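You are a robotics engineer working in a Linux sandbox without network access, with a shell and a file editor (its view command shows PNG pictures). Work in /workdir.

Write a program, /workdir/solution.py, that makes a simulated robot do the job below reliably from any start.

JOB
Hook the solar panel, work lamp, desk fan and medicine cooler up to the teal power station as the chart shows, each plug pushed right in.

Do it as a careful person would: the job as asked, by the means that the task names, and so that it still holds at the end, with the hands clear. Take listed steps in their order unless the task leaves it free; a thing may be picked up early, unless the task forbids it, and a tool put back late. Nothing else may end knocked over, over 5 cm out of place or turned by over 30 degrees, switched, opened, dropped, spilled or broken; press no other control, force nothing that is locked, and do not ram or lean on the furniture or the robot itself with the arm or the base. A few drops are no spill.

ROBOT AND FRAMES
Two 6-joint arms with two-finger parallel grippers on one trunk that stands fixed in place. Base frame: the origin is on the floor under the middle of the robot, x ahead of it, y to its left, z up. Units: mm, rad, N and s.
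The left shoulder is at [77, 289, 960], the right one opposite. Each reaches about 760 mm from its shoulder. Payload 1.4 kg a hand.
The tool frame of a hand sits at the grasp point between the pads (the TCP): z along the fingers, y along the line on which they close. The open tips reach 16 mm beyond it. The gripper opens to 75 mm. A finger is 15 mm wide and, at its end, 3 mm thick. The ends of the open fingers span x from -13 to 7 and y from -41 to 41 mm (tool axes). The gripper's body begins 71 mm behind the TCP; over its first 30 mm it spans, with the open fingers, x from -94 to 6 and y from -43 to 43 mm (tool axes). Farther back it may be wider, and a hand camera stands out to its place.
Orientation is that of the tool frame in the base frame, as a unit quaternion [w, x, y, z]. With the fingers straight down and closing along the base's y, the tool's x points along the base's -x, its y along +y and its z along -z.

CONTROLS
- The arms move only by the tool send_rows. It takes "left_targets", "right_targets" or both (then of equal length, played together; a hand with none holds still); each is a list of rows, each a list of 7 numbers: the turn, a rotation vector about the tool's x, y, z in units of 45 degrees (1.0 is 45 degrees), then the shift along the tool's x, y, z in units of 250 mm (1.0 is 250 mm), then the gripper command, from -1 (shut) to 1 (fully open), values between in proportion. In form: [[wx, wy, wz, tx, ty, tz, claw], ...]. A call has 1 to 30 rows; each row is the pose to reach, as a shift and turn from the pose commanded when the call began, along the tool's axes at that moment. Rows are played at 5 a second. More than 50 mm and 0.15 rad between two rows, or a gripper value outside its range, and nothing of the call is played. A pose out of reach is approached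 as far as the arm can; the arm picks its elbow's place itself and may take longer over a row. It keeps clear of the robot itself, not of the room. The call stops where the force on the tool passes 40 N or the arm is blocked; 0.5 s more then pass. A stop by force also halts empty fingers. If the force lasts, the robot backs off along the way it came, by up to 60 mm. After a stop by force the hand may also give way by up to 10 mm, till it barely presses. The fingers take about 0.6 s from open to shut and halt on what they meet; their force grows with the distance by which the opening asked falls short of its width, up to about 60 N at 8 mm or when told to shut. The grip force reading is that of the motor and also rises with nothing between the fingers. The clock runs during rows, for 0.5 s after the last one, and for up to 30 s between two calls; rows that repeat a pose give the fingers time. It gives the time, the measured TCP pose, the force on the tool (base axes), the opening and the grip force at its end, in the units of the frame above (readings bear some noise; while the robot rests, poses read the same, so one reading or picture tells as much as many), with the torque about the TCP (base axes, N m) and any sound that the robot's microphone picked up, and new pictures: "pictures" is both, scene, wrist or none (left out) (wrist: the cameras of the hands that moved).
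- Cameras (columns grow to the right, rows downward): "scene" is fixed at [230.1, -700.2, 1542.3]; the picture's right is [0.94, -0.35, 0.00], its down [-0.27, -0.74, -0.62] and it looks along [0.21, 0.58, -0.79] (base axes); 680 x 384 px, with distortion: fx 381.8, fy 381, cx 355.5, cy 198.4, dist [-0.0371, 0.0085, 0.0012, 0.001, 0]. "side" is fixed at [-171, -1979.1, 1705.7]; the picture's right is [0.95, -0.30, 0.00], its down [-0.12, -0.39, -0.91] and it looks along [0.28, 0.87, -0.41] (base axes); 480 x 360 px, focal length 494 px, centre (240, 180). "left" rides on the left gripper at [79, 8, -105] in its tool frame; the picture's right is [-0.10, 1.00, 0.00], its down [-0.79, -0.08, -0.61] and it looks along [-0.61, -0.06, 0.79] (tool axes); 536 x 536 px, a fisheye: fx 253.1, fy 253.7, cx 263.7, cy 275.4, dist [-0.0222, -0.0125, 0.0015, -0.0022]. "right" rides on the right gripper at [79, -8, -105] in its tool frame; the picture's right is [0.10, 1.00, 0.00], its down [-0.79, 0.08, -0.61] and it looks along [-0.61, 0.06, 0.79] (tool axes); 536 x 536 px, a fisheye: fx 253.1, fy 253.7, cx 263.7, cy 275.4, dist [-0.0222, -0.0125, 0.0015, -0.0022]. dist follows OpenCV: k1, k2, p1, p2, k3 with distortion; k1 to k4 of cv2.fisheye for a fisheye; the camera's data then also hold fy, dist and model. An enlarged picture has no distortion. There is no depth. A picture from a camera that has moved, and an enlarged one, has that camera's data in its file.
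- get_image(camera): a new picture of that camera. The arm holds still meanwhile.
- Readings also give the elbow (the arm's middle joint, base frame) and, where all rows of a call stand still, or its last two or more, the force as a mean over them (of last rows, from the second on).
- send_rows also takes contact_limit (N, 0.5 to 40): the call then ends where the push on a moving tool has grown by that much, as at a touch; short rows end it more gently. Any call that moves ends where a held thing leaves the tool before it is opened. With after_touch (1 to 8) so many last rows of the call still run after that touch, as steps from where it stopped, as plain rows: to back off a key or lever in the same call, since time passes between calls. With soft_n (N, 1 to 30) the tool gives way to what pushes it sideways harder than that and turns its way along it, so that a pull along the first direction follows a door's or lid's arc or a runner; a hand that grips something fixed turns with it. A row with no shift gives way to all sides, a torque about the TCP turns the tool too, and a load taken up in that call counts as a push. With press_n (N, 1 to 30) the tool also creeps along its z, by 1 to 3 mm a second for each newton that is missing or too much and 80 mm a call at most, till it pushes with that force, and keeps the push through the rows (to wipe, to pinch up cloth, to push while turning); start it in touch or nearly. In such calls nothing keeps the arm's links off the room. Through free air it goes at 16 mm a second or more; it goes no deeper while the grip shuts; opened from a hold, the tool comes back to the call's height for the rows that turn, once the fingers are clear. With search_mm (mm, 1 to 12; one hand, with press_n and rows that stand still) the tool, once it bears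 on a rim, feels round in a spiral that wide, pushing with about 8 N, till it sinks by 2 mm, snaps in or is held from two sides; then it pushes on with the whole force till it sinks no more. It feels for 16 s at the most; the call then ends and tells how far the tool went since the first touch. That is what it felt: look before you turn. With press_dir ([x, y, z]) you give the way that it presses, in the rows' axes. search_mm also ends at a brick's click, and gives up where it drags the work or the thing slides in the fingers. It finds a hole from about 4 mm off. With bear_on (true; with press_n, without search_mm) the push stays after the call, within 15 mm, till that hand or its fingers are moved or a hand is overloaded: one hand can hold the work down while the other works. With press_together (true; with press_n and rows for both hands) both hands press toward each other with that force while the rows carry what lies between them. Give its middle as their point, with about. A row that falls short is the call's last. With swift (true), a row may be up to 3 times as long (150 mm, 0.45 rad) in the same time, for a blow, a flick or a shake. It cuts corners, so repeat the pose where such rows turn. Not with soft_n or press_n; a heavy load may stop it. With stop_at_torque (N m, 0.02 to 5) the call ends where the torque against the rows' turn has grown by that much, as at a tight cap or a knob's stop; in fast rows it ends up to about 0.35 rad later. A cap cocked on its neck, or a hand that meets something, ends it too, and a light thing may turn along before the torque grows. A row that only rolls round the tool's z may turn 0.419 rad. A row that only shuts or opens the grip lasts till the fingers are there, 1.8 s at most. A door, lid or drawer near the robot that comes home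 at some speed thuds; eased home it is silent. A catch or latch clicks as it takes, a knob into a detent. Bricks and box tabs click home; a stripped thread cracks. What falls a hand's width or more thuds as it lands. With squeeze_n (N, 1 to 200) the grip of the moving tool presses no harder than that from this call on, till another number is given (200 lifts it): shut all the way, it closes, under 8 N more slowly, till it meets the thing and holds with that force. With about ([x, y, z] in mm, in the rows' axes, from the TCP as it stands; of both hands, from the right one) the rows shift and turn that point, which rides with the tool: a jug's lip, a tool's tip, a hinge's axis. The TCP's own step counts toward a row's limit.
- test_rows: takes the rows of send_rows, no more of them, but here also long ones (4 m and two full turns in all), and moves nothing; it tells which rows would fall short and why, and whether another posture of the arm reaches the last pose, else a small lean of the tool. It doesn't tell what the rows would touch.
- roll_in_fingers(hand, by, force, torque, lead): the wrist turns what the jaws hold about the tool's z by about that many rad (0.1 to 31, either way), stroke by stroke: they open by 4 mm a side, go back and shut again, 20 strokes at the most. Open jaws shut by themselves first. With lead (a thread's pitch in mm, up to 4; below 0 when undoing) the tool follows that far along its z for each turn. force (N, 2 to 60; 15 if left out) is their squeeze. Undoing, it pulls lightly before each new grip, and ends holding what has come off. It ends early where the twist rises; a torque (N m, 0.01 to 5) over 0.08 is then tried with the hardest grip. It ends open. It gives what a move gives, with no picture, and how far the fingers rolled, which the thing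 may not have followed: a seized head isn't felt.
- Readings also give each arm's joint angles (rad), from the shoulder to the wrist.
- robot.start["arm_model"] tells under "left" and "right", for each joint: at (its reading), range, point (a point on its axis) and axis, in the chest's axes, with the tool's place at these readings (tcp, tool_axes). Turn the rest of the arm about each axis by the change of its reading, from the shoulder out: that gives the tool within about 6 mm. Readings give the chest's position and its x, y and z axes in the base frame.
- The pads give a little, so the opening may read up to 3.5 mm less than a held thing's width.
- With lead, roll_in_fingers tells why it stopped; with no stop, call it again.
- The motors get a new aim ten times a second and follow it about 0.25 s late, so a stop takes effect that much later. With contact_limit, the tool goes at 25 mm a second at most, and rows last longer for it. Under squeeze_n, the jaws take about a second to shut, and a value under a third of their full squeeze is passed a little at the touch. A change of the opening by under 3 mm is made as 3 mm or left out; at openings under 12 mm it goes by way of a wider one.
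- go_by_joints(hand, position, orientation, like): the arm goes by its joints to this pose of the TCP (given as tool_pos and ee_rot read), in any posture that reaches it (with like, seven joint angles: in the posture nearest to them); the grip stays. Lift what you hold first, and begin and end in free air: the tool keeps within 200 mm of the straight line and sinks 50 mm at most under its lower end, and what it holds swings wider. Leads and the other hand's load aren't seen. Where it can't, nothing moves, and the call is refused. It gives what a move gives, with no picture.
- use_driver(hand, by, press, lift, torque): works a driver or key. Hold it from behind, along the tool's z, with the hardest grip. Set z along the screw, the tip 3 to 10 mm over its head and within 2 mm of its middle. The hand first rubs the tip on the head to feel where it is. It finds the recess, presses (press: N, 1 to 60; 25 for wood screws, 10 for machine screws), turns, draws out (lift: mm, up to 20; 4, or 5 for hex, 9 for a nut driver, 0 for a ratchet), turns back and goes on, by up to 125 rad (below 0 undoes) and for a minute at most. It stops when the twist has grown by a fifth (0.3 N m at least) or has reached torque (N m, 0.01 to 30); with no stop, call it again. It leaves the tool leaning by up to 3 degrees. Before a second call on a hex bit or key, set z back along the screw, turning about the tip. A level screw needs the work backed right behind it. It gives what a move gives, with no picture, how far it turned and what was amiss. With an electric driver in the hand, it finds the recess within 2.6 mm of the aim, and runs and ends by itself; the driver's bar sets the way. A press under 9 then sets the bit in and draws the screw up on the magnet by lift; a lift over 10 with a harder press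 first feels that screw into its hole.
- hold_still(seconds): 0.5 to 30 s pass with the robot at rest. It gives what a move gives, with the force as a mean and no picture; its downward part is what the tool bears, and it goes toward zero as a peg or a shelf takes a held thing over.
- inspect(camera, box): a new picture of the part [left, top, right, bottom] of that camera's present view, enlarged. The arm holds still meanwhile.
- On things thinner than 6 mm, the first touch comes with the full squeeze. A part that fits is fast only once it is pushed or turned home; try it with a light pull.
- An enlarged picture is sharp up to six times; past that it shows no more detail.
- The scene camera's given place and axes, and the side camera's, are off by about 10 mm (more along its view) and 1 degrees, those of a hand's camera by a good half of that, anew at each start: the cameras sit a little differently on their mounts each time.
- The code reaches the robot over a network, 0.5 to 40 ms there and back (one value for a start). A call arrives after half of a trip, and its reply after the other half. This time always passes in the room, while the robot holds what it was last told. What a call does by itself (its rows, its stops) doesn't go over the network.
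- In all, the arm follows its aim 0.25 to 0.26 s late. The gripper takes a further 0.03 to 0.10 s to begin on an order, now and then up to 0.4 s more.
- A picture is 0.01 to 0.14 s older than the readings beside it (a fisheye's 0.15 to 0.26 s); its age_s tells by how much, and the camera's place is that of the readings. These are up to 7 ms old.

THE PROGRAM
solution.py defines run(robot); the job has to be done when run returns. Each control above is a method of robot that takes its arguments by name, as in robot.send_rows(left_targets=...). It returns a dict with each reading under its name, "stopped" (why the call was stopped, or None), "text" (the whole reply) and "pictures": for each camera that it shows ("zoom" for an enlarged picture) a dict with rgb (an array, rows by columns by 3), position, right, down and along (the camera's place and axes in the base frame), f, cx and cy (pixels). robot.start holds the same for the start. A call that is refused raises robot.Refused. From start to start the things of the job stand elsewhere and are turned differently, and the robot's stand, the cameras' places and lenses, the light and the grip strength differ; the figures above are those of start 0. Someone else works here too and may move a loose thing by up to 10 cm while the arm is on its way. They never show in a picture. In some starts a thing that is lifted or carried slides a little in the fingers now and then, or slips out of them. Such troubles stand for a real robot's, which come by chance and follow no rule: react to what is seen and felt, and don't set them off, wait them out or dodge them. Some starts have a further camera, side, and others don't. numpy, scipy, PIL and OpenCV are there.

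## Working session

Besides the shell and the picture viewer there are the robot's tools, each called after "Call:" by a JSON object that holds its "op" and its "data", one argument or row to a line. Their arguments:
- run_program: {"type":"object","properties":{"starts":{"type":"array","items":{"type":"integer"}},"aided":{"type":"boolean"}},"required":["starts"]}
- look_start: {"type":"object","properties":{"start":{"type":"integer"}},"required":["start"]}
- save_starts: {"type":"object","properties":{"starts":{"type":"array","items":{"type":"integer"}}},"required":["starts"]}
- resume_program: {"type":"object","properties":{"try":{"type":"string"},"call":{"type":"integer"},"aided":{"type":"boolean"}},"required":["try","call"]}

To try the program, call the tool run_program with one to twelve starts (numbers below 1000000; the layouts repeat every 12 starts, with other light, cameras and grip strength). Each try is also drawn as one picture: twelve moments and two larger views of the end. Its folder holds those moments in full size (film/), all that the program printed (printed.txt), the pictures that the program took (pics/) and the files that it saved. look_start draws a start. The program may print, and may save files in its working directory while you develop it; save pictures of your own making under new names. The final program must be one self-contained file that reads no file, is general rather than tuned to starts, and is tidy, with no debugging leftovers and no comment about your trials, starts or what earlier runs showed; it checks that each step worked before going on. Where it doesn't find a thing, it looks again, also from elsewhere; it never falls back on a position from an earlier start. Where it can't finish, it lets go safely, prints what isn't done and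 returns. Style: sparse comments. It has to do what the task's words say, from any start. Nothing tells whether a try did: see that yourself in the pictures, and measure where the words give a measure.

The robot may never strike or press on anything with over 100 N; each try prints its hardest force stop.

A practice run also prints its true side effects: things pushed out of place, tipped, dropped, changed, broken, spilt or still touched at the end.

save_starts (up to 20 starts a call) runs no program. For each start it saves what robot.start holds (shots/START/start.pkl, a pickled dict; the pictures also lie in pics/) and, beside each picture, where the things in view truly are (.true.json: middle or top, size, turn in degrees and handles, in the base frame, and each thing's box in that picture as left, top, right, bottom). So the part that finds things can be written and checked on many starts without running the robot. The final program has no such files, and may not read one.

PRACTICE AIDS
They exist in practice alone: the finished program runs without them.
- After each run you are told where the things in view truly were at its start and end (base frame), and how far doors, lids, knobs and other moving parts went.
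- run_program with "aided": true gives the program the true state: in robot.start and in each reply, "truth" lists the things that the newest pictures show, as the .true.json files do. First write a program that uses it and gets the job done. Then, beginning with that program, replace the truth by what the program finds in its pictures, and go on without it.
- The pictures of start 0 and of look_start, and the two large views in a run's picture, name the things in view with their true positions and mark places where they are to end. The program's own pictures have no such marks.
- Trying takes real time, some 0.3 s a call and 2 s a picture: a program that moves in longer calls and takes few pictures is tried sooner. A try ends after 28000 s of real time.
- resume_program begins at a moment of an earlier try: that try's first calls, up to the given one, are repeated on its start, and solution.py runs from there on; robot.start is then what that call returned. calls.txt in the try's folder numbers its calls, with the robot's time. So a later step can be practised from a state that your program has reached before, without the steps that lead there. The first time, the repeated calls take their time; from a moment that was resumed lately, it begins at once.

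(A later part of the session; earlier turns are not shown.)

```bash
cd /workdir && cat src/b_arm.py src/d_plugs.py
```

```text
# ---------------------------------------------------------------- arms

JOINTS = [0, 1, 3, 4, 5, 6]
LINK_KG = [1.3, 0.9, 0.46, 0.35, 0.8]
SAG = np.array([0.03, 0.03, 0.03, 0.28, 0.33, 0.3]) * DEG  # per N m
BACKLASH = 0.15 * DEG
STIFFNESS = np.array([80, 80, 80, 10, 10, 10.0])  # N m per rad
FRICTION = np.array([4, 12, 10, 8, 8, 6.5]) / 1000  # rad by which a moving joint trails its command
OPEN = 75.0
FULL_SQUEEZE = 200
WRIST_RADIUS = 55
FINGER = [[(7, 0, 15), (7, 3, 15), (-9, 0, 15), (-9, 3, 15), (8, 7, -15), (8, 0, -15), (-34, 0, -15)],
          [(8, 7, -15), (8, 0, -15), (-34, 0, -15), (8, 23, -50), (8, 23, -68), (8, 0, -68), (-57, 0, -36),
           (-57, 23, -56)],
          [(-57, 0, -36), (-57, 23, -56), (-70, 0, -45), (-95, 0, -55), (-95, 10, -60)]]


class Arm:
    """One arm. Its aim and readings are the motors' view; pose and goals are where the hand truly is."""

    def __init__(self, robot, side):
        self.robot, self.side = robot, side
        self.sign = 1 if side == "left" else -1
        start = robot.start
        model = start["arm_model"][side]
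        chest = np.array(start["chest position"], float)
        self.home = np.array(model["at"])[JOINTS]
        self.limits = np.array(model["range"])[JOINTS]
        self.pivots = np.array(model["point"])[JOINTS] + chest
        self.axes = unit(np.array(model["axis"])[JOINTS])
        self.home_pose = frame(model["tcp"] + chest, Rotation.from_matrix(np.array(model["tool_axes"]).T).as_matrix())
        self.stated_mount = inv(self.home_pose) @ stated_pose(start["pictures"][side])
        self.mount = self.stated_mount.copy()
        self.lens = View(start["pictures"][side], None)
        self.offsets = np.zeros(6)
        self.shift = np.zeros(3)
        self.load = np.zeros(6)
        self.way = np.ones(6)
        self.lag = {1: FRICTION.copy(), -1: -FRICTION}
        self.joints = self.home.copy()
        self.base_link = self.home[0]
        self.aim = self.home_pose.copy()
        self.opening, self.squeeze = OPEN, FULL_SQUEEZE
        self.reply, self.heard = start, ""
        self.held = None  # a held plug's pose in the hand

    def chain(self, joints):
        """The tool's pose, and a point on and the direction of each joint's axis."""
        axes, place = np.eye(3), np.zeros(3)
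        pivots, ways = [], []
        for pivot, axis, angle in zip(self.pivots, self.axes, joints - self.home):
            pivots.append(axes @ pivot + place)
            ways.append(axes @ axis)
            axes = axes @ turn(axis * angle)
            place = pivots[-1] - axes @ pivot
        return frame(place, axes) @ self.home_pose, np.array(pivots), np.array(ways)

    def forward(self, joints):
        return self.chain(joints)[0]

    def jacobian(self, joints, point):
        _, pivots, ways = self.chain(joints)
        return np.vstack([np.cross(ways, point - pivots).T, ways.T])

    def solve(self, goal, joints=None):
        if joints is None:
            out = bearing(goal[:3, 3] - self.pivots[0])
            joints = np.array([-self.sign * out, 0.6, 1.6, 0.6, 1.57, -self.sign * (out - heading_of(goal))])
        weight = np.r_[1, 1, 1, 200, 200, 200]
        for _ in range(30):
            pose, pivots, ways = self.chain(joints)
            miss = gap_between(goal, pose) * weight
            if norm(miss) < 0.005:
                break
            slopes = np.vstack([np.cross(ways, pose[:3, 3] - pivots).T, 200 * ways.T])
            step = np.linalg.solve(slopes.T @ slopes + 10 * np.eye(6), slopes.T @ miss)
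            joints = joints + step * min(1, 0.4 / (np.abs(step).max() + 1e-12))
        return joints

    def room(self, goal, force=(0, 0, 0)):
        """How far (rad) the motors' aims are from their ends at this pose; below 0 it is out of reach."""
        goal = frame(-self.shift) @ goal
        joints = self.solve(goal)
        if norm(self.forward(joints)[:3, 3] - goal[:3, 3]) > 0.5:
            return -1.0
        wound = self.jacobian(joints, goal[:3, 3])[:3].T @ force / 1000 / STIFFNESS
        joints = joints - self.offsets + [0 * wound, wound]
        return min(np.min(joints - self.limits[:, 0]), np.min(self.limits[:, 1] - joints), joints[:, 2].min() - 0.4)

    def droop(self, joints):
        """How far the links lie from the motors' readings."""
        pose, pivots, ways = self.chain(joints + self.offsets)
        centres = np.vstack([(pivots[1:4] + pivots[2:5]) / 2, pivots[5], carry(pose, [-44, 0, -110])])
        weights = np.outer(LINK_KG, [0, 0, -9.81e-3])
        torque = np.array([0] + [np.cross(centres[i - 1:] - pivots[i], weights[i - 1:]).sum(0) @ ways[i]
                                 for i in range(1, 6)]) - self.load
        return self.offsets + SAG * torque + BACKLASH * np.tanh(torque / 0.1)

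    def link_angles(self):
        angles = self.joints + self.droop(self.joints)
        angles[0] += self.base_link - self.joints[0]
        return angles

    def motor_angles(self, goal):
        links = self.solve(frame(-self.shift) @ goal)
        return links - self.droop(links - self.offsets)

    @property
    def pose(self):
        return frame(self.shift) @ self.forward(self.link_angles())

    @property
    def gap(self):
        return self.reply[self.side + "_finger_gap"]

    @property
    def snapped(self):
        return self.heard.rfind("snap") > self.heard.rfind("pop")

    @property
    def force(self):
        return np.array(self.reply.get(self.side + "_mean force", self.reply[self.side + "_ft_force"]))

    def read(self, axes=None):
        """Blend the readings into joint angles; a picture's axes are the finest of them."""
        angles = np.array(self.reply[self.side + "_joint angles"])[JOINTS]
        noise = np.r_[[0.1] * 3, [1e-3 if axes is None else 3e-4] * 3]
        if axes is None:
            axes = Rotation.from_quat(np.roll(self.reply[self.side + "_ee_rot"], -1)).as_matrix()
        pose = frame(self.reply[self.side + "_tool_pos"], axes)
        slopes = self.jacobian(angles, pose[:3, 3]) / noise[:, None]
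        miss = gap_between(pose, self.forward(angles)) / noise
        self.joints = angles + np.linalg.solve(slopes.T @ slopes + np.eye(6) / 6e-4 ** 2, slopes.T @ miss)
        self.base_link = np.clip(self.base_link, self.joints[0] - BACKLASH, self.joints[0] + BACKLASH)

    def play(self, aims):
        """Send the motors through these poses. Returns why the arm was stopped, or None."""
        while aims:
            batch, aims = aims[:30], aims[30:]
            steps = [inv(self.aim) @ aim for aim in batch]
            claw = 2 * self.opening / OPEN - 1
            rows = [np.r_[turn_of(s) / (45 * DEG), s[:3, 3] / 250, claw].tolist() for s in steps]
            self.reply = self.robot.send_rows(squeeze_n=self.squeeze, **{self.side + "_targets": rows})
            self.read()
            self.heard += self.reply.get("heard") or ""
            self.aim = batch[-1]
            stop = self.reply["stopped"] or ("out of reach" if "out of reach" in self.reply["text"] else None)
            if stop:
                self.take_aim()
            if self.held is not None and self.gap < 7:
                self.held = None
                raise Trouble(f"the plug slipped out of the {self.side} hand")
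            if stop:
                return stop
        return None

    def take_aim(self):
        """Rows count from the commanded pose, which a stop changes: set it anew, to where the arm is."""
        self.aim = self.forward(self.joints)
        orientation = np.roll(Rotation.from_matrix(self.aim[:3, :3]).as_quat(), 1)
        with suppress(self.robot.Refused):
            self.reply = self.robot.go_by_joints(hand=self.side, position=self.aim[:3, 3].tolist(),
                                                 orientation=orientation.tolist(),
                                                 like=list(self.reply[self.side + "_joint angles"]))
            self.read()

    def wait(self, rows):
        return self.play([self.aim] * rows)

    def move(self, aims):
        """Play poses that lie in free air."""
        stop = self.play(aims)
        if stop:
            raise Trouble(f"the {self.side} arm was {stop}")

    def paced(self, aims):
        """These poses with more between them where a joint would turn too fast."""
        joints, poses = self.solve(self.aim, self.joints), []
        for aim in aims:
            ahead = self.solve(aim, joints)
            steps = np.linspace(joints, ahead, int(np.abs(ahead - joints).max() / 0.17) + 2)
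            poses += [self.forward(step) for step in steps[1:]]
            joints = ahead
        return poses

    def go(self, *goals, step=30.0, settle=0):
        self.load, aims = np.zeros(6), [self.aim]
        for goal in goals:
            aims += between(aims[-1], self.forward(self.motor_angles(goal)), step)
        self.move(self.paced(aims[1:]) + aims[-1:] * settle)
        for _ in range(2):
            if np.abs(self.solve(self.aim, self.joints) - self.joints).max() < 0.06:
                return
            log('HELD UP', self.solve(self.aim, self.joints) - self.joints)
            self.move([self.aim] * 3)
        self.take_aim()
        raise Trouble(f"the {self.side} arm was held up")

    def land(self, goal, back, rows=8, learn=0.0):
        """Come to goal from goal + back, each joint running one way so that its friction can be allowed for."""
        self.load = np.zeros(6)
        end = self.motor_angles(goal)
        path = [self.motor_angles(frame(np.multiply(back, s)) @ goal) - end for s in np.linspace(1, 0, rows + 1)]
        self.way = np.where(np.abs(path[0]) > 0.003, np.sign(path[0]), self.way)
        end[0] -= self.way[0] * BACKLASH
        run_up = self.way * np.maximum(0.01 + 2 * FRICTION - self.way * path[0], 0)
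        lag = np.where(self.way < 0, self.lag[1], self.lag[-1])
        aims = between(self.aim, self.forward(end + path[0] + run_up), 15)
        aims += [self.forward(end + path[k] + run_up * (1 - k / rows) ** 2 + lag) for k in range(1, rows + 1)]
        self.move(aims)
        for sign, known in self.lag.items():
            seen = np.clip(end + lag - self.joints, sign * FRICTION - 0.012, sign * FRICTION + 0.012)
            known += learn * (seen - known) * (self.way == -sign)

    def press(self, goals, point, force):
        """Wind the joints' springs up so that the hand, going through goals, bears on a point with this force."""
        self.load = self.jacobian(self.link_angles(), point - self.shift)[:3].T @ force / 1000
        aims = [self.forward(self.motor_angles(goal) + self.load / STIFFNESS) for goal in goals]
        return self.play(between(self.aim, aims[0], 10) + aims + aims[-1:])

    def grip(self, opening, squeeze=FULL_SQUEEZE):
        self.opening, self.squeeze = opening, squeeze
        self.wait(4)

    def view_of(self, picture):
        self.read(stated_pose(picture)[:3, :3] @ self.stated_mount[:3, :3].T)
        view = View(picture, self.pose @ self.mount)
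        view.links = self.link_angles()
        self.hide_hand(view, self.gap)
        return view

    def look(self):
        return self.view_of(self.robot.get_image(camera=self.side)["pictures"][self.side])

    def zoom(self, point, size):
        """An enlarged picture, size mm wide, round a point."""
        camera, last = self.pose @ self.mount, min(self.lens.grey.shape) - 1
        half = np.clip(self.lens.focal[0] * size / 2 / norm(point - camera[:3, 3]), 20, 150)
        middle = np.clip(self.lens.pixels(point, camera), half, last - half)
        box = [int(round(v)) for v in np.r_[middle - half, middle + half]]
        return self.view_of(self.robot.inspect(camera=self.side, box=box)["pictures"]["zoom"])

    def hide_hand(self, view, gap):
        view.clear[:] = 1
        if view.bend is not None:
            view.clear[:] = 0
            cv2.circle(view.clear, tuple(int(v) for v in view.centre), int(0.487 * len(view.clear)), 1, -1)
        parts = finger_parts(gap)
        parts.append([(x, y, z) for y in np.linspace(-60, 60, 7) for x, z in ((10, -62), (10, -96), (-94, -55))])
        parts.append([(-20, y, z) for y in (-34, 34) for z in (-90, -170)])
        for part in parts:
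            outline = np.clip(view.pixels(part, self.mount), -9000, 9000).astype(np.int32)
            cv2.fillConvexPoly(view.clear, cv2.convexHull(outline), 0)


def finger_parts(gap):
    return [(np.array(part) + [0, gap / 2, 0]) * [1, side, 1] for part in FINGER for side in (1, -1)]


@cache
def hand_points(gap):
    corners = [(6, -43), (6, 43), (-80, 43), (-94, 20), (-94, -20), (-80, -43), (6, -43)]
    body = [along([(x, y, z) for x, y in corners], 15)[0] for z in (-71, -100, -150, -200)]
    camera = np.mgrid[64:95:30, -23:24:46, -120:-89:30].reshape(3, -1).T
    return np.vstack([along(part, 10)[0] for part in finger_parts(gap)] + body + [camera])


def between(first, last, step):
    """Poses from first (left out) to last; the heading never swings round the back."""
    headings = heading_of(first), heading_of(last)
    leans = [turn([0, 0, -h]) @ pose[:3, :3] for h, pose in zip(headings, (first, last))]
    swing, lean, shift = headings[1] - headings[0], turn_of(leans[1] @ leans[0].T), last[:3, 3] - first[:3, 3]
    count = int(np.ceil(max(norm(shift), 280 * np.hypot(swing, norm(lean)), 1e-3) / step))
    return [level(first[:3, 3] + shift * s, headings[0] + swing * s) @ frame(axes=turn(lean * s) @ leans[0])
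            for s in np.arange(1, count + 1) / count]


# ---------------------------------------------------------------- plugs

BODY = 28.0  # a plug's frame is at the front of its body, x toward the tip
# Per kind: width, height and length of the tip.
KINDS = {"round": (13.0, 13.0, 9.5), "slim": (13.0, 11.0, 6.5), "wide": (17.0, 11.0, 9.0), "cord": (4.5, 4.5, 0)}
TINTS = {"yellow": [0.5, 0.5, -1], "red": [1, -1, 0], "blue": [-1, 0, 1], "white": [0, 0, 1]}
AREA = np.array([[200, -700], [620, 600]])


def balanced(rgb, where=None):
    """Colours scaled so that the usual one, the mat's or the table's, is grey."""
    sample = (rgb[where] if np.any(where) else rgb.reshape(-1, 3))[::7] + 5
    return rgb / np.median(sample / sample.mean(1, keepdims=True), 0).astype(np.float32)


def colour_maps(rgb):
    """How much each pixel of a top view (1 mm a pixel) looks like each lead, 0 to 1."""
    r, g, b = rgb.transpose(2, 0, 1)
    top, low = rgb.max(2) + 15, rgb.min(2)
    light = np.log(blur(top, 0.7))
    ground = cv2.morphologyEx(light, cv2.MORPH_OPEN, cv2.getStructuringElement(cv2.MORPH_ELLIPSE, (29, 29)))
    grey = np.clip((low + 15) / top * 7 - 4.2, 0, 1)
    maps = {"yellow": ((np.minimum(r, g) - b) / top - 0.15) / 0.25,
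            "red": ((r - np.maximum(g, b) - np.maximum(g - b, 0)) / top - 0.1) / 0.25,
            "blue": ((b - (r + g) / 2) / top - 0.12) / 0.22,
            "white": (light - ground - 0.12) / 0.45}
    maps = {name: np.clip(value, 0, 1) for name, value in maps.items()}
    maps["white"] *= grey
    return maps


def body_of(kind):
    width, height, _ = KINDS[kind]
    ways = ways_of((np.arange(20) + 0.5) * 18 * DEG)
    radius, bevel = (6.2, 0.3) if kind == "round" else (1.5, 0.9)
    core = 0 if kind == "round" else np.sign(ways) * [width / 2 - radius, height / 2 - radius]
    rings = ((0, bevel), (-bevel, 0), (bevel - BODY, 0), (-BODY, bevel))
    return np.vstack([np.c_[np.full(20, x), core + ways * (radius - less)] for x, less in rings])


def lying(kind, middle, heading):
    return level([middle[0], middle[1], MAT_Z + KINDS[kind][1] / 2], heading) @ frame([BODY / 2, 0, 0])


class Plug:
    def __init__(self, colour, kind, pose, score=0.0):
        self.colour, self.kind, self.pose, self.score = colour, kind, pose, score
        self.neighbours = np.zeros((0, 3))  # points on other leads nearby

    @property
    def middle(self):
        return carry(self.pose, [-BODY / 2, 0, 0])

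    def hindered(self, points, margin=0.8):
        """How many of these points, in the plug's frame, lie over another lead."""
        return np.sum(KDTree(self.neighbours[:, :2]).query(carry(self.pose, points)[:, :2])[0] < margin)

    @property
    def crowded(self):
        beside = np.arange(KINDS[self.kind][0] / 2 + 4, 21)
        return self.hindered([(x, y, 0) for x in range(-22, -5, 2) for y in np.r_[beside, -beside]]) > 5

    @property
    def covered(self):
        return self.hindered([(x, y, 0) for x in range(-24, -3, 2) for y in range(-4, 5)]) > 8

    def fitted(self, view, spread, hand=None):
        """This plug moved till its outline lies on the picture's. spread: along, front y, rear y, front z, rear z."""
        spread, body = np.array(spread, float), body_of(self.kind)
        scale = view.focal[0] / carry(inv(view.pose), self.middle)[2]
        tint = blur(view.rgb @ np.float32(TINTS[self.colour]), max(0.2 * scale, 0.7))
        contrast = 0.3 * max(np.percentile(lookup(tint, view.pixels(carry(self.pose, body * 0.7))), 85), 25)
        clear = view.clear if hand is None else self.clear_in_hand(view, hand)

        def pose_at(x):
            return self.pose @ frame([x[0], x[1], x[3]], turn(np.array([0, x[4] - x[3], x[1] - x[2]]) / BODY))

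        def edges(x, reach):
            hull = cv2.convexHull(view.pixels(carry(pose_at(x), body)).astype(np.float32))[:, 0]
            hull = np.vstack([hull, hull[:1]])
            run = np.r_[0, np.cumsum(norm(np.diff(hull, axis=0), axis=1))]
            ring = np.array([np.interp(np.linspace(0, run[-1], 161), run, side) for side in hull.T]).T
            points, out = (ring[1:] + ring[:-1]) / 2, normals_of(ring[:-1], ring[1:]) * scale
            inner, outer, *beyond = lookup(tint, [points + out * step for step in (-reach, reach, 2, 2.7, 3.4, 4.1)])
            if hand is not None:  # the top mirrors what lies ahead, so only the last edge of the colour counts there
                outer = np.where(out[:, 1] > 0.7 * scale, np.max([outer, *beyond], 0), outer)
            return np.tanh(np.maximum(inner - outer, 0) / contrast), lookup(clear, points) * run[-1] / scale / 160

        def cost(u, reach):
            strength, length = edges(u * spread, reach)
            return 0.25 * u @ u - (strength - 0.25) @ length

        wide = [i for i in range(5) if spread[i] > 1.5]
        grid = np.zeros((9 ** len(wide), 5))
        grid[:, wide] = np.array(np.meshgrid(*[np.linspace(-1.6, 1.6, 9)] * len(wide))).reshape(len(wide), len(grid)).T
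        u = min(grid, key=lambda u: cost(u, 1.2))
        for reach in (1.0, 0.5):
            simplex = u + np.vstack([np.zeros(5), np.diag(np.minimum(reach / spread, 1))])
            u = minimize(cost, u, (reach,), "Nelder-Mead", options=dict(initial_simplex=simplex, maxfev=200)).x
        strength, length = edges(u * spread, 0.8)
        return Plug(self.colour, self.kind, pose_at(u * spread), strength @ length / max(length.sum(), 20))

    def clear_in_hand(self, view, hand):
        """The camera sits beside the gap, so one finger hides the front of a held plug."""
        side = np.sign(carry(inv(hand), view.pose[:3, 3])[1])
        inner = KINDS[self.kind][0] / 2 - 1.2
        finger = [(6, side * y, z) for y in (inner, inner + 9) for z in (-25, 8)]
        clear = np.ones_like(view.clear)
        return cv2.fillConvexPoly(clear, cv2.convexHull(view.pixels(carry(hand, finger)).astype(np.int32)), 0)


class TopView:
    """The table from straight above, 1 mm a pixel: rows are x, columns y."""

    def __init__(self, views, area=AREA):
        self.corner = np.array(area[0], int)
        (x0, y0), (x1, y1) = np.array(area, int)
        self.grid = np.mgrid[x0:x1, y0:y1, MAT_Z + 5:MAT_Z + 6].transpose(1, 2, 3, 0)[:, :, 0]
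        total, weights = 0, 1e-30
        for view in views:
            pixels = view.pixels(self.grid)
            steep = unit(view.pose[:3, 3] - self.grid)[..., 2] * view.shows(pixels)
            weight = (steep * (steep > 0.5))[..., None] ** 30
            total, weights = total + weight * balanced(lookup(view.rgb, pixels), steep > 0.7), weights + weight
        self.seen = weights[..., 0] > 1e-20
        nearest = ndimage.distance_transform_edt(~self.seen, return_distances=False, return_indices=True)
        self.rgb = (total / weights).astype(np.float32)[tuple(nearest)]
        self.maps = {name: value * self.seen for name, value in colour_maps(self.rgb).items()}

    def at(self, image, points):
        return lookup(image, (np.asarray(points)[..., :2] - self.corner)[..., ::-1])

    def others(self, colour):
        return np.max([image for name, image in self.maps.items() if name != colour], 0)

    def cord_from(self, colour, place, heading):
        """Points 5 mm apart along a cord, from this place on."""
        points, bends = [place[:2]], np.arange(-70, 71, 5) * DEG
        for _ in range(40):
            ways = ways_of(heading + bends)
            ahead = points[-1] + ways[:, None] * np.arange(3, 19, 3)[:, None]
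            scores = self.at(self.maps[colour], ahead).mean(1) - 0.15 * bends ** 2
            if scores.max() < 0.2:
                break
            heading += bends[scores.argmax()]
            points.append(points[-1] + 5 * ways[scores.argmax()])
        return points

    def plugs(self, colour, allowed=True):
        """The places that look most like a plug of this colour, best first."""
        image = self.maps[colour]
        spots = self.grid[::2, ::2][((blur(image, 4) > 0.3) & allowed)[::2, ::2]]
        if not len(spots):
            return []
        headings = np.arange(-180, 180, 10) * DEG
        turns = np.array([turn([0, 0, heading])[:2, :2] for heading in headings], np.float32)

        def mean(xs, ys):
            offsets = np.array([(x, y) for x in xs for y in ys], np.float32) @ turns.transpose(0, 2, 1)
            return self.at(image, spots[:, None, None, :2] + offsets).mean(2)

        length = range(-12, 13, 4)
        flanks = np.min([mean(length, [y]) for y in (-5, 0, 5)], 0)
        ends = np.minimum(mean([-12, -8], [-4, 0, 4]), mean([8, 12], [-4, 0, 4]))
        ground = mean(length, [-13, 13]) + mean([-21], [-8, 8]) / 2 + mean([19, 27], [-5, 0, 5]) / 2
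        scores = 0.55 * flanks + 0.3 * ends + 0.15 * mean([-17, -22, -27, -32], [0]) - 0.4 * ground
        best, found = scores.max(1), []
        kind = "round" if colour in ("yellow", "red") else "slim"
        while len(found) < 4 and best.max() > 0.45:
            i = best.argmax()
            found.append(Plug(colour, kind, lying(kind, spots[i], headings[scores[i].argmax()]), best[i]))
            best[norm((carry(inv(found[-1].pose), spots)[:, :2] + [BODY / 2, 0]) / [28, 12], axis=1) < 1] = 0
        return found
```

```bash
cd /workdir && cat src/a_geo.py src/e_sockets.py; cat dev.py
```

```text
"""Hooks four devices up to the power station. Lengths in mm, poses as 4x4 matrices in the base frame."""
from contextlib import suppress
from functools import cache
from itertools import permutations

import cv2
import numpy as np
from scipy import ndimage, sparse
from scipy.optimize import least_squares, minimize
from scipy.sparse.csgraph import connected_components
from scipy.spatial import KDTree
from scipy.spatial.transform import Rotation

DEG = np.pi / 180
inv = np.linalg.inv
norm = np.linalg.norm


class Trouble(Exception):
    """A step did not work."""


class Snag(Trouble):
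    """A plug could not be taken where it lies."""


# ---------------------------------------------------------------- geometry

def turn(vector):
    angle = norm(vector)
    if angle < 1e-12:
        return np.eye(3)
    x, y, z = np.asarray(vector) / angle
    k = np.array([[0, -z, y], [z, 0, -x], [-y, x, 0]])
    return np.eye(3) + np.sin(angle) * k + (1 - np.cos(angle)) * k @ k


def turn_of(matrix):
    return Rotation.from_matrix(matrix[:3, :3]).as_rotvec()


def frame(place=(0, 0, 0), axes=None):
    pose = np.eye(4)
    pose[:3, 3] = place
    if axes is not None:
        pose[:3, :3] = axes
    return pose


def nudge(step):
    return frame(step[:3], turn(step[3:6]))


def level(place, heading):
    return frame(place, turn([0, 0, heading]))


def heading_of(pose):
    return np.arctan2(-pose[0, 1], pose[1, 1])


def bearing(way):
    return np.arctan2(way[1], way[0])


def ways_of(headings):
    return np.c_[np.cos(headings), np.sin(headings)]


def wrap(angle):
    return (angle + np.pi) % (2 * np.pi) - np.pi


def carry(pose, points):
    return np.asarray(points, float) @ pose[:3, :3].T + pose[:3, 3]


def gap_between(goal, pose):
    """Shift and turn, in base axes, from pose to goal."""
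    return np.r_[goal[:3, 3] - pose[:3, 3], turn_of(goal[:3, :3] @ pose[:3, :3].T)]


def unit(vectors):
    return vectors / (norm(vectors, axis=-1, keepdims=True) + 1e-12)


def tool_at(place, heading, tilt):
    """Fingers down, then leaned so that they point along the heading by tilt."""
    return level(place, heading) @ frame(axes=turn([0, np.pi - tilt, 0]))


def along(corners, spacing, trim=0.0):
    """Points on a polyline, and its direction at each."""
    points, ways = [], []
    corners = np.asarray(corners, float)
    for a, b in zip(corners, corners[1:]):
        length = norm(b - a)
        for s in np.linspace(trim, length - trim, max(2, int((length - 2 * trim) / spacing) + 1)):
            points.append(a + (b - a) * s / length)
            ways.append((b - a) / length)
    return np.array(points), np.array(ways)


# ---------------------------------------------------------------- pictures

def lookup(image, pixels):
    pixels = np.asarray(pixels, np.float32)
    flat = pixels.reshape(-1, 2)
    table = np.pad(flat, ((0, -len(flat) % 1024), (0, 0))).reshape(-1, 1024, 2)
    values = cv2.remap(image, table, None, cv2.INTER_LINEAR, borderMode=cv2.BORDER_REPLICATE)
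    return values.reshape((-1,) + image.shape[2:])[:len(flat)].reshape(pixels.shape[:-1] + image.shape[2:])


def blur(image, sigma):
    return cv2.GaussianBlur(image, (0, 0), sigma)


def stated_pose(picture):
    axes = np.array([picture["right"], picture["down"], picture["along"]]).T
    return frame(picture["position"], Rotation.from_matrix(axes).as_matrix())


class View:
    """A picture from a hand camera, with its lens and its place."""

    def __init__(self, picture, pose):
        self.rgb = np.asarray(picture["rgb"], np.float32)
        self.grey = self.rgb.mean(2)
        self.focal = np.array([picture["f"], picture.get("fy", picture["f"])])
        self.centre = np.array([picture["cx"], picture["cy"]]) - 0.5
        self.bend = np.r_[1, picture["dist"]][::-1] if picture.get("model") == "fisheye" else None
        self.pose = pose
        self.clear = np.ones(self.grey.shape, np.float32)

    def pixels(self, points, pose=None):
        local = carry(inv(self.pose if pose is None else pose), points)
        if self.bend is None:
            scale = 1 / np.maximum(local[..., 2], 1e-3)
        else:
            radius = np.hypot(local[..., 0], local[..., 1]) + 1e-9
            angle = np.minimum(np.arctan2(radius, local[..., 2]), 1.5)
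            scale = angle * np.polyval(self.bend, angle ** 2) / radius
        return self.centre + self.focal * local[..., :2] * scale[..., None]

    def rays(self, pixels):
        """Unit vectors in the camera's axes."""
        flat = (np.asarray(pixels, float) - self.centre) / self.focal
        radius = norm(flat, axis=-1, keepdims=True) + 1e-12
        angle = np.arctan(radius)
        if self.bend is not None:
            for _ in range(10):
                angle = np.minimum(radius / np.polyval(self.bend, angle ** 2), 1.4)
        return np.concatenate([flat / radius * np.sin(angle), np.cos(angle)], -1)

    def shows(self, pixels):
        size = np.array(self.grey.shape[::-1])
        return np.all((pixels > 1) & (pixels < size - 2), -1) & (lookup(self.clear, pixels) > 0.5)


def normals_of(pixels, ahead):
    return unit(ahead - pixels)[..., ::-1] * [1, -1]


def find_edges(image, pixels, normals, reach, sign=0):
    """How far along each normal the nearest strong edge lies, and its strength."""
    steps = np.arange(-reach - 1, reach + 1.01, 0.5)
    profile = lookup(image, pixels[:, None] + steps[:, None] * normals[:, None])
    slope = profile[:, 2:] - profile[:, :-2]
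    if slope.ndim == 3:
        slope = norm(slope, axis=2)
    else:
        slope = np.maximum(slope * sign, 0) if sign else np.abs(slope)
    steps = steps[1:-1]
    best = (slope * np.exp(-0.7 * (steps / reach) ** 2))[:, 1:-1].argmax(1) + 1
    a, b, c = (slope[np.arange(len(best)), best + k] for k in (-1, 0, 1))
    fine = np.clip((a - c) / np.minimum(a - 2 * b + c, -1e-6) / 2, -1, 1)
    return steps[best] + 0.5 * fine, b


def peak_of(scores):
    """Where a table of scores is highest, between its entries."""
    top = np.array(np.unravel_index(scores.argmax(), scores.shape))
    padded, fine = np.pad(scores, 1, "reflect"), []
    for step in np.eye(scores.ndim, dtype=int):
        a, b, c = (padded[tuple(top + 1 + k * step)] for k in (-1, 0, 1))
        fine.append((a - c) / min(a - 2 * b + c, -1e-9) / 2)
    return top + fine
# ---------------------------------------------------------------- sockets

SOCKET_Z = MAT_Z + 35.5  # a socket's frame is at its mouth, x into the device
HOLES = {"round": (6.5, 6.5), "slim": (9.5, 3.8), "wide": (13.2, 5.6)}
RIM = 0.85
# Per device: the colour of its front, the push that it safely stands by its own weight,
# and boxes round it (front, back, right, left, top) in its frame.
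DEVICES = {
    "power station": ("dark", 12, [(0, 130, -105, 105, 87), (45, 85, -70, 70, 121)]),
    "solar panel": ("dark", 8, [(0, 170, -48, 112, 28), (12, 170, -48, 112, 70), (35, 170, -48, 112, 140),
                                (80, 170, -48, 112, 250)]),
    "work lamp": ("yellow", 7, [(0, 110, -43, 43, 28), (25, 90, -43, 43, 110)]),
    "desk fan": ("white", 7, [(0, 110, -50, 50, 28), (25, 90, -55, 55, 137)]),
    "medicine cooler": ("blue", 12, [(0, 170, -84, 41, 90)]),
}
# The chart, in the order of work: label, device, place along its front, kind of plug, lead.
CHART = [
    ("SOLAR OUT", "solar panel", 0, "round", "yellow"), ("SOLAR IN", "power station", 75, "round", "yellow"),
    ("12 V IN", "medicine cooler", 0, "round", "red"), ("12 V OUT", "power station", -75, "round", "red"),
    ("LAMP 5 V", "work lamp", 0, "slim", "white"), ("USB 1", "power station", 25, "wide", "white"),
    ("FAN 5 V", "desk fan", 0, "slim", "blue"), ("USB 2", "power station", -25, "wide", "blue"),
]


def face_grid(right, left, bottom, top, step):
    z, y = np.mgrid[bottom:top + 1e-6:step, right:left + 1e-6:step]
    return np.dstack([0 * y, y, z])


def details(grey, step, mask=None):
    """The picture without its shading; with a mask, only the fine details of what that lets through."""
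    image = np.sqrt(np.maximum(grey, 0))
    if mask is None:
        return blur(image, 0.3 / step) - blur(image, 5 / step)
    mask = np.ones_like(image) * mask
    fine, coarse = (blur(image * mask, size / step) / (blur(mask, size / step) + 1e-4) for size in (0.3, 1.5))
    return (fine - coarse) * mask


def socket_scores(grey, kind, step):
    """How much each pixel of an upright picture of a front looks like a socket: in a dark, and in a light front."""
    _, y, z = np.abs(face_grid(-13, 13, -8, 8, step)).transpose(2, 0, 1)
    width, height = HOLES[kind]
    outside = np.hypot(y, z) - width / 2 if kind == "round" else np.maximum(y - width / 2, z - height / 2)
    hole, ring = (np.clip(0.5 - (outside - edge) / step, 0, 1).astype(np.float32) for edge in (0, RIM))
    image, scores = details(grey, step), []
    spread = np.sqrt(np.maximum(cv2.blur(image ** 2, y.shape[::-1]) - cv2.blur(image, y.shape[::-1]) ** 2, 0) + 0.01)
    for front, rim in ((0.3, 1.0), (1.0, 0.8)):
        stencil = details(blur(0.1 + front * (1 - ring) + rim * (ring - hole), 0.3 / step), step)
        stencil = (stencil - stencil.mean()) / stencil.std() / stencil.size
        scores.append(cv2.filter2D(image, -1, stencil) / spread)
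    return np.array(scores)


def front_colour(rgb, dark):
    r, g, b = rgb / (rgb.max() + 15)
    return "yellow" if min(r, g) - b > 0.3 else "blue" if b - r > 0.25 else "dark" if dark else "white"


def spot_sockets(view):
    """What looks like a socket at the sockets' height: (kind, colour of the front, place, score)."""
    eye, rgb, spots = view.pose[:3, 3], balanced(view.rgb), []
    for x in np.arange(400, 700, 40):
        if x < eye[0] + 130:
            continue
        band = 12 + 25 * (eye[2] - SOCKET_Z) / (x - eye[0])
        grid = face_grid(-220, 220, -band, band, 0.5) + [x, eye[1], SOCKET_Z]
        pixels = view.pixels(grid)
        picture = lookup(rgb, pixels)
        places = eye + (grid - eye) * (SOCKET_Z - eye[2]) / (grid[..., 2:] - eye[2])
        usable = cv2.erode(view.shows(pixels).astype(np.uint8), np.ones((21, 35))) * (np.abs(places[..., 0] - x) < 25)
        for kind in HOLES:
            scores = socket_scores(picture.mean(2), kind, 0.5)
            score = scores.max(0)
            for i, j in np.argwhere((score * usable > 0.55) & (score == cv2.dilate(score, np.ones((15, 25))))):
                around = np.median(picture[i - 14:i + 15, max(j - 24, 0):j + 25].reshape(-1, 3), 0)
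                spots.append((kind, front_colour(around, scores[0, i, j] == score[i, j]), places[i, j], score[i, j]))
    return spots


class Device:
    def __init__(self, name):
        self.name, self.pose, self.sockets = name, None, []
        self.colour, self.stands, self.boxes = DEVICES[name]

    def slanted(self, push):
        """The devices are light: a push that also bears down keeps them from sliding."""
        return np.array([push, 0, -max(min(push, 2), push - self.stands)])

    def place_by(self, spots):
        """Put the device where the spots fit its free sockets best. Tells whether they do."""
        free = [socket for socket in self.sockets if not socket.filled]
        spots = [spot for spot in spots if spot[1] == self.colour]
        old = 0.0 if self.pose is None else heading_of(self.pose)
        headings = np.arange(-24, 25, 2) * DEG if len(free) > 1 else [old]
        poses = [level(place, heading) @ frame([0, -socket.offset, 0]) for kind, _, place, score in spots
                 for socket in free for heading in headings if kind == socket.kind and score > 0.65]

        def fit(pose):
            return np.mean([max([score - (norm(carry(pose, [0, socket.offset, 0]) - place) / 20) ** 2
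                                 for kind, _, place, score in spots if kind == socket.kind] + [0]) for socket in free])

        best = max(poses, key=fit, default=None)
        log('place', self.name, None if best is None else (best[:2, 3], round(heading_of(best) / DEG), round(fit(best), 2)))
        if best is None or fit(best) < 0.68:
            return False
        self.pose = best
        return True

    def distance(self, points):
        """From each point to the device with the plugs that are in it."""
        local = carry(inv(self.pose), points)
        boxes = self.boxes + [(-40, 0, s.offset - 9, s.offset + 9, 7) for s in self.sockets if s.filled]
        beyond = [np.maximum([front, right, -99] - local, local - [back, left, top])
                  for front, back, right, left, top in boxes]
        return np.min(norm(np.maximum(beyond, 0), axis=-1) + np.minimum(np.max(beyond, -1), 0), 0)


class Socket:
    STEP = 0.25
    LABEL = (-36, 36, -9, 23)

    def __init__(self, label, device, offset, kind, colour):
        self.label, self.device, self.offset, self.kind, self.colour = label, device, offset, kind, colour
        self.filled, self.done, self.face = False, False, None  # a plug is in it; it has snapped home
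        device.sockets.append(self)

    @property
    def pose(self):
        return self.device.pose @ frame([0, self.offset, 0])

    @pose.setter
    def pose(self, pose):
        self.device.pose = pose @ frame([0, -self.offset, 0])

    def ray_in(self, view, reach=18, turns=(0,)):
        """The way from the camera to the socket's hole, if that shows within reach of where it should be."""
        grid, found = face_grid(*(reach + 15) * np.array([-1, 1, -1, 1]), self.STEP), []
        for degrees in turns:
            pose = self.pose @ level((0, 0, 0), degrees * DEG)
            grey = lookup(view.grey, view.pixels(carry(pose, grid)))
            scores = socket_scores(grey, self.kind, self.STEP).max(0)[60:-60, 60:-60]
            z, y = peak_of(scores) * self.STEP - reach
            found.append((scores.max(), carry(pose, [0, y, z])))
        score, place = max(found, key=lambda entry: entry[0])
        log('ray', self.label, score)
        return unit(place - view.pose[:3, 3]) if score > 0.68 else None

    def measure(self, views):
        """Place the socket from two pictures and remember its label. Tells whether both show it."""
        rays, eyes = [self.ray_in(view, turns=(-18, 0, 18)) for view in views], [view.pose[:3, 3] for view in views]
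        if any(ray is None for ray in rays):
            return False
        across = [np.eye(3) - np.outer(ray, ray) for ray in rays]
        place = np.linalg.solve(sum(across) + np.diag([0, 0, 0.25]),
                                sum(a @ eye for a, eye in zip(across, eyes)) + [0, 0, 0.25 * SOCKET_Z])
        mouths = [eye + ray * (ray @ (place - eye)) for eye, ray in zip(eyes, rays)]
        label = face_grid(-32, 32, 8, 24, self.STEP)

        def likeness(heading):
            a, b = (details(lookup(view.grey, view.pixels(carry(level(mouth, heading), label))), self.STEP)
                    for view, mouth in zip(views, mouths))
            return np.sum(a * b) / norm(a) / norm(b)

        scores = np.array([likeness(heading * DEG) for heading in range(-30, 31, 2)])
        heading = (2 * peak_of(scores)[0] - 30) * DEG
        log('measure', self.label, place, place - self.pose[:3, 3], heading / DEG, scores.max())
        if scores.max() < 0.6:
            return False
        self.pose, self.face = level(place, heading), (views[0], level(mouths[0], heading))
        return True

    def follow(self, view, plug, reach):
        """Correct the socket's place by what a picture shows of its label beside the fingers. Returns the likeness."""
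        grid = face_grid(*(self.LABEL + reach * np.array([-1, 1, -1, 1])), self.STEP)
        pixels = view.pixels(carry(self.pose, grid))
        hidden = np.vstack([body_of(plug.kind) * [1, 1.25, 1.25], [(-BODY, y, z) for y in (-30, 30) for z in (0, -30)]])
        clear = cv2.erode(view.clear, np.ones((7, 7)))
        cv2.fillConvexPoly(clear, cv2.convexHull(view.pixels(carry(plug.pose, hidden)).astype(np.int32)), 0)
        mask = (view.shows(pixels) * lookup(clear, pixels) > 0.99).astype(np.float32)
        seen = details(lookup(view.grey, pixels), self.STEP, mask)
        known, pose = self.face
        face = details(lookup(known.grey, known.pixels(carry(pose, face_grid(*self.LABEL, self.STEP)))), self.STEP, 1)
        product, energy, known_energy = (cv2.matchTemplate(a, b, cv2.TM_CCORR) for a, b in
                                         ((seen, face), (seen ** 2, np.ones_like(face)), (mask, face ** 2)))
        scores = product / np.sqrt((energy + 100) * (known_energy + 100))
        z, y = peak_of(scores) * self.STEP - reach
        log('follow', round(y, 2), round(z, 2), scores.max())
        self.dbg = (seen, face)  #dev
        if scores.max() > 0.5:
            self.pose = self.pose @ frame([0, y, z])
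        return scores.max()
import pickle, time, os, traceback
np.set_printoptions(precision=2, suppress=True, linewidth=250)
_LOG = [None]; _T = [0.0, 0]
def log(*a):
    a = [round(float(v), 2) if isinstance(v, (float, np.floating)) else v for v in a]; a = [' '.join(str(v).replace('np.float64', '').replace('array', '').split()) for v in a]
    print(f'[{_T[1]} {_T[0]:.0f}s]', *a, file=_LOG[0], flush=True)
class Spy:
    def __init__(s, robot):
        s._r = robot; s.start = robot.start; s.Refused = robot.Refused; _LOG[0] = open('log.txt', 'w'); s.truth = robot.start.get('truth')
    def __getattr__(s, name):
        if name.startswith('_'): raise AttributeError(name)
        def f(**kw):
            r = getattr(s._r, name)(**kw); _T[1] += 1; _T[0] = r.get('time_s', _T[0])
            if r.get('truth'): s.truth = r['truth']
            odd = [l for l in r['text'].split('\n') if not l.startswith(('left_', 'right_', 'time_s', 'chest', 'left joints', 'right joints', 'stops so', 'head pan', 'hardest press', 'heard: snap')) and 'times; it has' not in l and l.strip()]
            if odd and name != 'get_image': log('REPLY', name, odd)
            return r
        return f
def pack(v):
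    d = dict(v.__dict__); d['rgb'] = cv2.imencode('.png', v.rgb.astype(np.uint8))[1]; d['clear'] = cv2.imencode('.png', v.clear.astype(np.uint8))[1]; del d['grey']; return d
def unpack(d):
    v = View.__new__(View); v.__dict__.update(d); v.rgb = cv2.imdecode(d['rgb'], 1).astype(np.float32); v.clear = cv2.imdecode(d['clear'], 0).astype(np.float32); v.grey = v.rgb.mean(2); return v
def keep(tag, view=None, **kw):
    if _LOG[0] is None: return
    with open('keep.pkl', 'ab') as f: pickle.dump(dict(tag=tag, call=_T[1], view=pack(view) if view is not None else None, **kw), f)
def kept(run, tag=None):
    out = []
    with open(f'/workdir/runs/{run}/keep.pkl', 'rb') as f:
        while True:
            try: d = pickle.load(f)
            except EOFError: return out
            if tag is None or d['tag'] == tag:
                if d['view'] is not None: d['view'] = unpack(d['view'])
                out.append(d)
class Fake:
    def __init__(s, start): s.start = start
import io
def checkpoint(tag, obj):
    if _LOG[0] is None: return
    class P(pickle.Pickler):
        def persistent_id(s, o):
            if isinstance(o, (Spy, Fake)): return 'robot'
            if isinstance(o, type) and o.__name__ in globals() and globals()[o.__name__] is o and o.__module__ == Spy.__module__: return o.__name__
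            if isinstance(o, dict) and 'time_s' in o and 'pictures' in o: return ('reply', {k: v for k, v in o.items() if k not in ('pictures', 'truth')})
            if isinstance(o, View): return ('view', pack(o))
            if isinstance(o, TopView): return ('reply', None)
    b = io.BytesIO(); P(b).dump(obj)
    with open('check.pkl', 'ab') as f: pickle.dump((_T[1], tag, b.getvalue()), f)
    log('CHECKPOINT', tag)
def restore(run, call, robot):
    class U(pickle.Unpickler):
        def persistent_load(s, p):
            if isinstance(p, tuple): return p[1] if p[0] == 'reply' else unpack(p[1])
            return robot if p == 'robot' else globals()[p]
    with open(f'/workdir/runs/{run}/check.pkl', 'rb') as f:
        while True:
            c, tag, b = pickle.load(f)
            if c == call: _T[1] = call; return U(io.BytesIO(b)).load()
def start_number(start):
    import glob
    for f in glob.glob('/workdir/cal/*.pkl'):
        d = pickle.load(open(f, 'rb'))
        if norm(np.array(d['key']) - start['pictures']['scene']['position']) < 0.01: return d
def cached_arms(robot):
    arms = [Arm(robot, s) for s in ('left', 'right')]
    for a, c in zip(arms, start_number(robot.start)['cal']): a.offsets, a.mount, a.shift = c
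    return arms
def up(v): return np.ascontiguousarray(v.rgb[::-1, ::-1, ::-1].astype(np.uint8))
def draw_plug(im, v, p, col=(0, 255, 0)):
    h = cv2.convexHull(v.pixels(carry(p.pose, body_of(p.kind))).astype(np.float32))[:, 0]; n = np.array(v.grey.shape[::-1]) - 1
    cv2.polylines(im, [((n - h) * 8).astype(np.int32)], True, col, 1, cv2.LINE_AA, 3)
    cv2.circle(im, tuple(int(t) for t in n - v.pixels(carry(p.pose, [KINDS[p.kind][2], 0, 0]))), 3, col, -1); return im
```

```bash
cd /workdir && ls runs | tail -8; python3 sm.py 025 026 027; grep -h -B6 -A3 "REPLY" runs/027*/log.txt | cut -c1-220 | head -40; cat src/c_calib.py | head -120
```

```text
022_start7
022_start8
022_start9
023_start9
024_start4
025_start0
026_start9
027_start0
025_start0 587:FAN5V/R <<629 blue lead's slim plug was not found>> 629:mv-b 629:TIP 654:mv-b <<674 fingers did not close on the blue plug alone>> 676:mv-b <<694 fingers did not close on the blue plug alone>> 696:TUG <<739 ue plug was not found>> <<757 ue plug was not found>> <<773 blue lead's slim plug was not found>> <<791 ue plug was not found>> CRASH  END 1547s 5min
026_start9 145:HAUL (164 'heard: thud']) 164:HAUL 181:mv-y 201:SOLARIN/L.^15 END 515s 6min
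027_start0 587:FAN5V/R 613:mv-b 613:TIP 635:FAN5V/R <<681 ue plug was not found>> 681:FAN5V/R (708 'stopped in row 1 (right hand): the force on the tool passed its) <<728 ue plug was not found>> <<744 ue plug was not found>> <<764 ue plug was not found>> <<780 ue plug was not found>> <<798 ue plug was not found>> <<814 ue plug was not found>> CRASH  END 1574s 7min
[701 1381s] ray FAN 5 V 0.99
[701 1381s] ray FAN 5 V 0.99
[701 1381s] measure FAN 5 V [ 525.14 -224.91 778.48] [-0.51 0.03 0.29] 1.23 0.9
[704 1389s] down [-0.46 -1.91 -0.58] [-0.24 0.43 -0.43]
[706 1393s] flat [-0.27 -0.99 1.82] [-0.23 -0.13 -0.09] [ 0.53 -0.07 7.93] 10.0
[707 1395s] grip 10.0 [-0.91 0.02 1.76]
[708 1396s] REPLY send_rows ['stopped in row 1 (right hand): the force on the tool passed its limit at 40 N (the readings are from after the stop); the commanded pose is now the measured one']
[710 1398s] CHECKPOINT FAN 5 V
[724 1421s] examine blue [ 408. -404.] 1.0 -> [ 408.56 -404.76 747.45] -68 1.0 [('slim', (0.53)), ('wide', (0.48))]  
[726 1425s] examine blue [ 414. -108.] 0.79 -> [ 412.84 -108.43 747.49] 103 0.79 [('slim', (0.61)), ('wide', (0.78))] crowded covered
# ---------------------------------------------------------------- self-calibration

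MAT_Z = 742.0  # the calibration ties the frame to the mat at this height
CORD_Z = MAT_Z + 2.5
# The left hand's round of looks (x, y, z, heading, tilt); the right hand's is its mirror image.
TOUR = [(345, 10, 940, -5, 0), (345, 180, 930, 0, -5), (345, 340, 930, 0, 0), (370, 360, 860, -20, 35),
        (380, 230, 850, 0, 38), (375, 100, 850, 15, 35), (365, -20, 860, -25, 32), (330, 40, 850, -75, 25),
        (330, 240, 840, -65, 25), (340, 260, 835, -5, 12), (340, 330, 850, 55, 25), (400, 260, 1010, 10, 15)]
FINGER_OUTLINE = np.array([[7.6, 60.25, -54.2], [7.4, 43.8, -15], [6.55, 39.5, 13.1], [5.1, 37.5, 14.1],
                           [-7.9, 37.5, 13.8], [-38.2, 37.5, -31.9]])
RAIL_FINGER_ROOT = [7.7, 57.05, -47.75]
MOUNT_SPREAD = np.r_[[9.0] * 3, [0.6 * DEG] * 3]


def skew(v):
    out = np.zeros(v.shape + (3,))
    out[..., 2, 1], out[..., 0, 2], out[..., 1, 0] = v[..., 0], v[..., 1], v[..., 2]
    return out - np.swapaxes(out, -1, -2)


def fit_fingers(arm, views):
    """Place the camera on the hand by the fingers, the only sharp thing in the mean of many pictures."""
    points, ways = [], []
    for side, outline in ((-arm.sign, FINGER_OUTLINE), (arm.sign, np.vstack([RAIL_FINGER_ROOT, FINGER_OUTLINE[1:]]))):
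        for a, b, count, trim in zip(outline, outline[1:], (20, 12, 3, 4, 14), (0.06, 0.1, 0.35, 0.3, 0.08)):
            points.append((a + (b - a) * np.linspace(trim, 1 - trim, count)[:, None]) * [1, side, 1])
            ways.append(np.tile(unit(b - a) * [side, 1, side], (count, 1)))
    points, ways = np.vstack(points), np.vstack(ways)
    lens, mean = views[0], np.mean([view.grey for view in views], 0)

    def outline_at(step):
        mount = arm.stated_mount @ nudge(step)
        pixels = lens.pixels(points, mount)
        return pixels, normals_of(pixels, lens.pixels(points + ways, mount))

    def contrast(step):
        pixels, normals = outline_at(step)
        return np.tanh((lookup(soft, pixels - 2.5 * normals) - lookup(soft, pixels + 2.5 * normals)) / 25).sum()

    soft, sharp = blur(mean, 1.5), blur(mean, 0.7)
    grid = np.mgrid[-20:21:2, -20:21:2, -33:34:3].reshape(3, -1).T
    step = max((np.r_[shift, 0.0, 0, 0] for shift in grid), key=contrast)
    for reach in (5, 3, 2):
        pixels, normals = outline_at(step)
        offsets, strength = find_edges(sharp, pixels, normals, reach, -1)
        edges, trust = pixels + normals * offsets[:, None], np.clip(strength / 10, 0, 1) / 0.6
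        fit = least_squares(lambda x: np.r_[((outline_at(x)[0] - edges) * normals).sum(1) * trust, x / MOUNT_SPREAD],
                            step, loss="soft_l1", x_scale=MOUNT_SPREAD)
        step = fit.x
    if np.mean((np.abs(offsets) < 1) & (strength > 4)) < 0.5:
        raise Trouble(f"the {arm.side} fingers were not found in their camera")
    arm.mount = arm.stated_mount @ nudge(step)
    return fit.jac.T @ fit.jac


def match_features(views):
    """All features' rays and picture numbers, and the pairs of features that look alike."""
    sift = cv2.SIFT_create(contrastThreshold=0.012, enable_precise_upscale=True)
    rays, codes = [], []
    for view in views:
        mask = cv2.erode(view.clear, np.ones((11, 11))).astype(np.uint8)
        keys, code = sift.detectAndCompute(view.grey.astype(np.uint8), mask)
        small = np.array([key.size < 12 for key in keys])
        rays.append(view.rays(np.array([key.pt for key in keys])[small]))
        codes.append(np.sqrt(code / code.sum(1, keepdims=True))[small])
    first = np.cumsum([0] + [len(r) for r in rays])
    pairs = []
    for i in range(len(views)):
        for j in range(i):
            likeness = codes[i] @ codes[j].T
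            best = likeness.argmax(1)
            second, top = np.partition(likeness, -2, axis=1)[:, -2:].T
            sure = np.nonzero((1 - top < 0.55 * (1 - second)) & (likeness.argmax(0)[best] == np.arange(len(best))))[0]
            pairs.append(np.c_[sure + first[i], best[sure] + first[j]])
    return np.vstack(rays), np.repeat(np.arange(len(views)), np.diff(first)), np.vstack(pairs)


def intersect(origins, ways, owner):
    """For each owner, the point nearest to its rays."""
    across = np.eye(3) - ways[:, :, None] * ways[:, None, :]
    left, right = np.zeros((owner.max() + 1, 3, 3)), np.zeros((owner.max() + 1, 3))
    np.add.at(left, owner, across + 2e-4 * np.eye(3))
    np.add.at(right, owner, np.einsum("nij,nj->ni", across, origins) + 2e-4 * (origins + 400 * ways))
    return np.linalg.solve(left, right[..., None])[..., 0]


class Bundle:
    """Finds the joint offsets and camera mounts under which the pictures agree with each other."""

    def __init__(self, arms, shots, mount_information):
        self.arms, self.shots = arms, shots
        self.x = np.zeros(30 + 6 * len(shots))  # per arm: joints, mount, shift; per picture: the joints' play
        blocks = []
        for arm, information in zip(arms, mount_information):
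            at_tool = np.c_[arm.jacobian(arm.home, arm.home_pose[:3, 3])[:3], np.zeros((3, 6)), np.eye(3)] / 6
            own = sparse.block_diag([np.eye(6) / (3 * DEG) ** 2, information, np.eye(3) / 40 ** 2]).toarray()
            blocks.append(own + at_tool.T @ at_tool)
        play = np.diag(1 / (np.array([0.08, 0.03, 0.03, 0.07, 0.07, 0.1]) * DEG) ** 2)
        self.prior = sparse.block_diag(blocks + [play] * len(shots)).toarray()

    def cameras(self):
        """Each picture's pose, and how these change with the unknowns."""
        poses, slopes = [], np.zeros((6 * len(self.shots), len(self.x)))
        for i, (arm, view) in enumerate(self.shots):
            a, s, rows = 15 * self.arms.index(arm), 30 + 6 * i, slopes[6 * i:6 * i + 6]
            links = view.links + self.x[a:a + 6] + self.x[s:s + 6]
            pose = arm.forward(links) @ arm.mount @ nudge(self.x[a + 6:a + 12])
            rows[:, a:a + 6] = rows[:, s:s + 6] = arm.jacobian(links, pose[:3, 3])
            rows[:3, a + 6:a + 9] = rows[3:, a + 9:a + 12] = pose[:3, :3]
            rows[:3, a + 12:a + 15] = np.eye(3)
            poses.append(frame(self.x[a + 12:a + 15]) @ pose)
        return np.array(poses), slopes

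    def adjust(self, rays, shot, track, scales):
        """Robust Gauss-Newton steps with the points eliminated. Returns each ray's miss in rad."""
        points, count, rows = None, track.max() + 1, np.arange(len(rays) + 1)
        for scale in scales:
            poses, slopes = self.cameras()
            origins, ways = poses[shot, :3, 3], np.einsum("nij,nj->ni", poses[shot, :3, :3], rays)
            if points is None:
```

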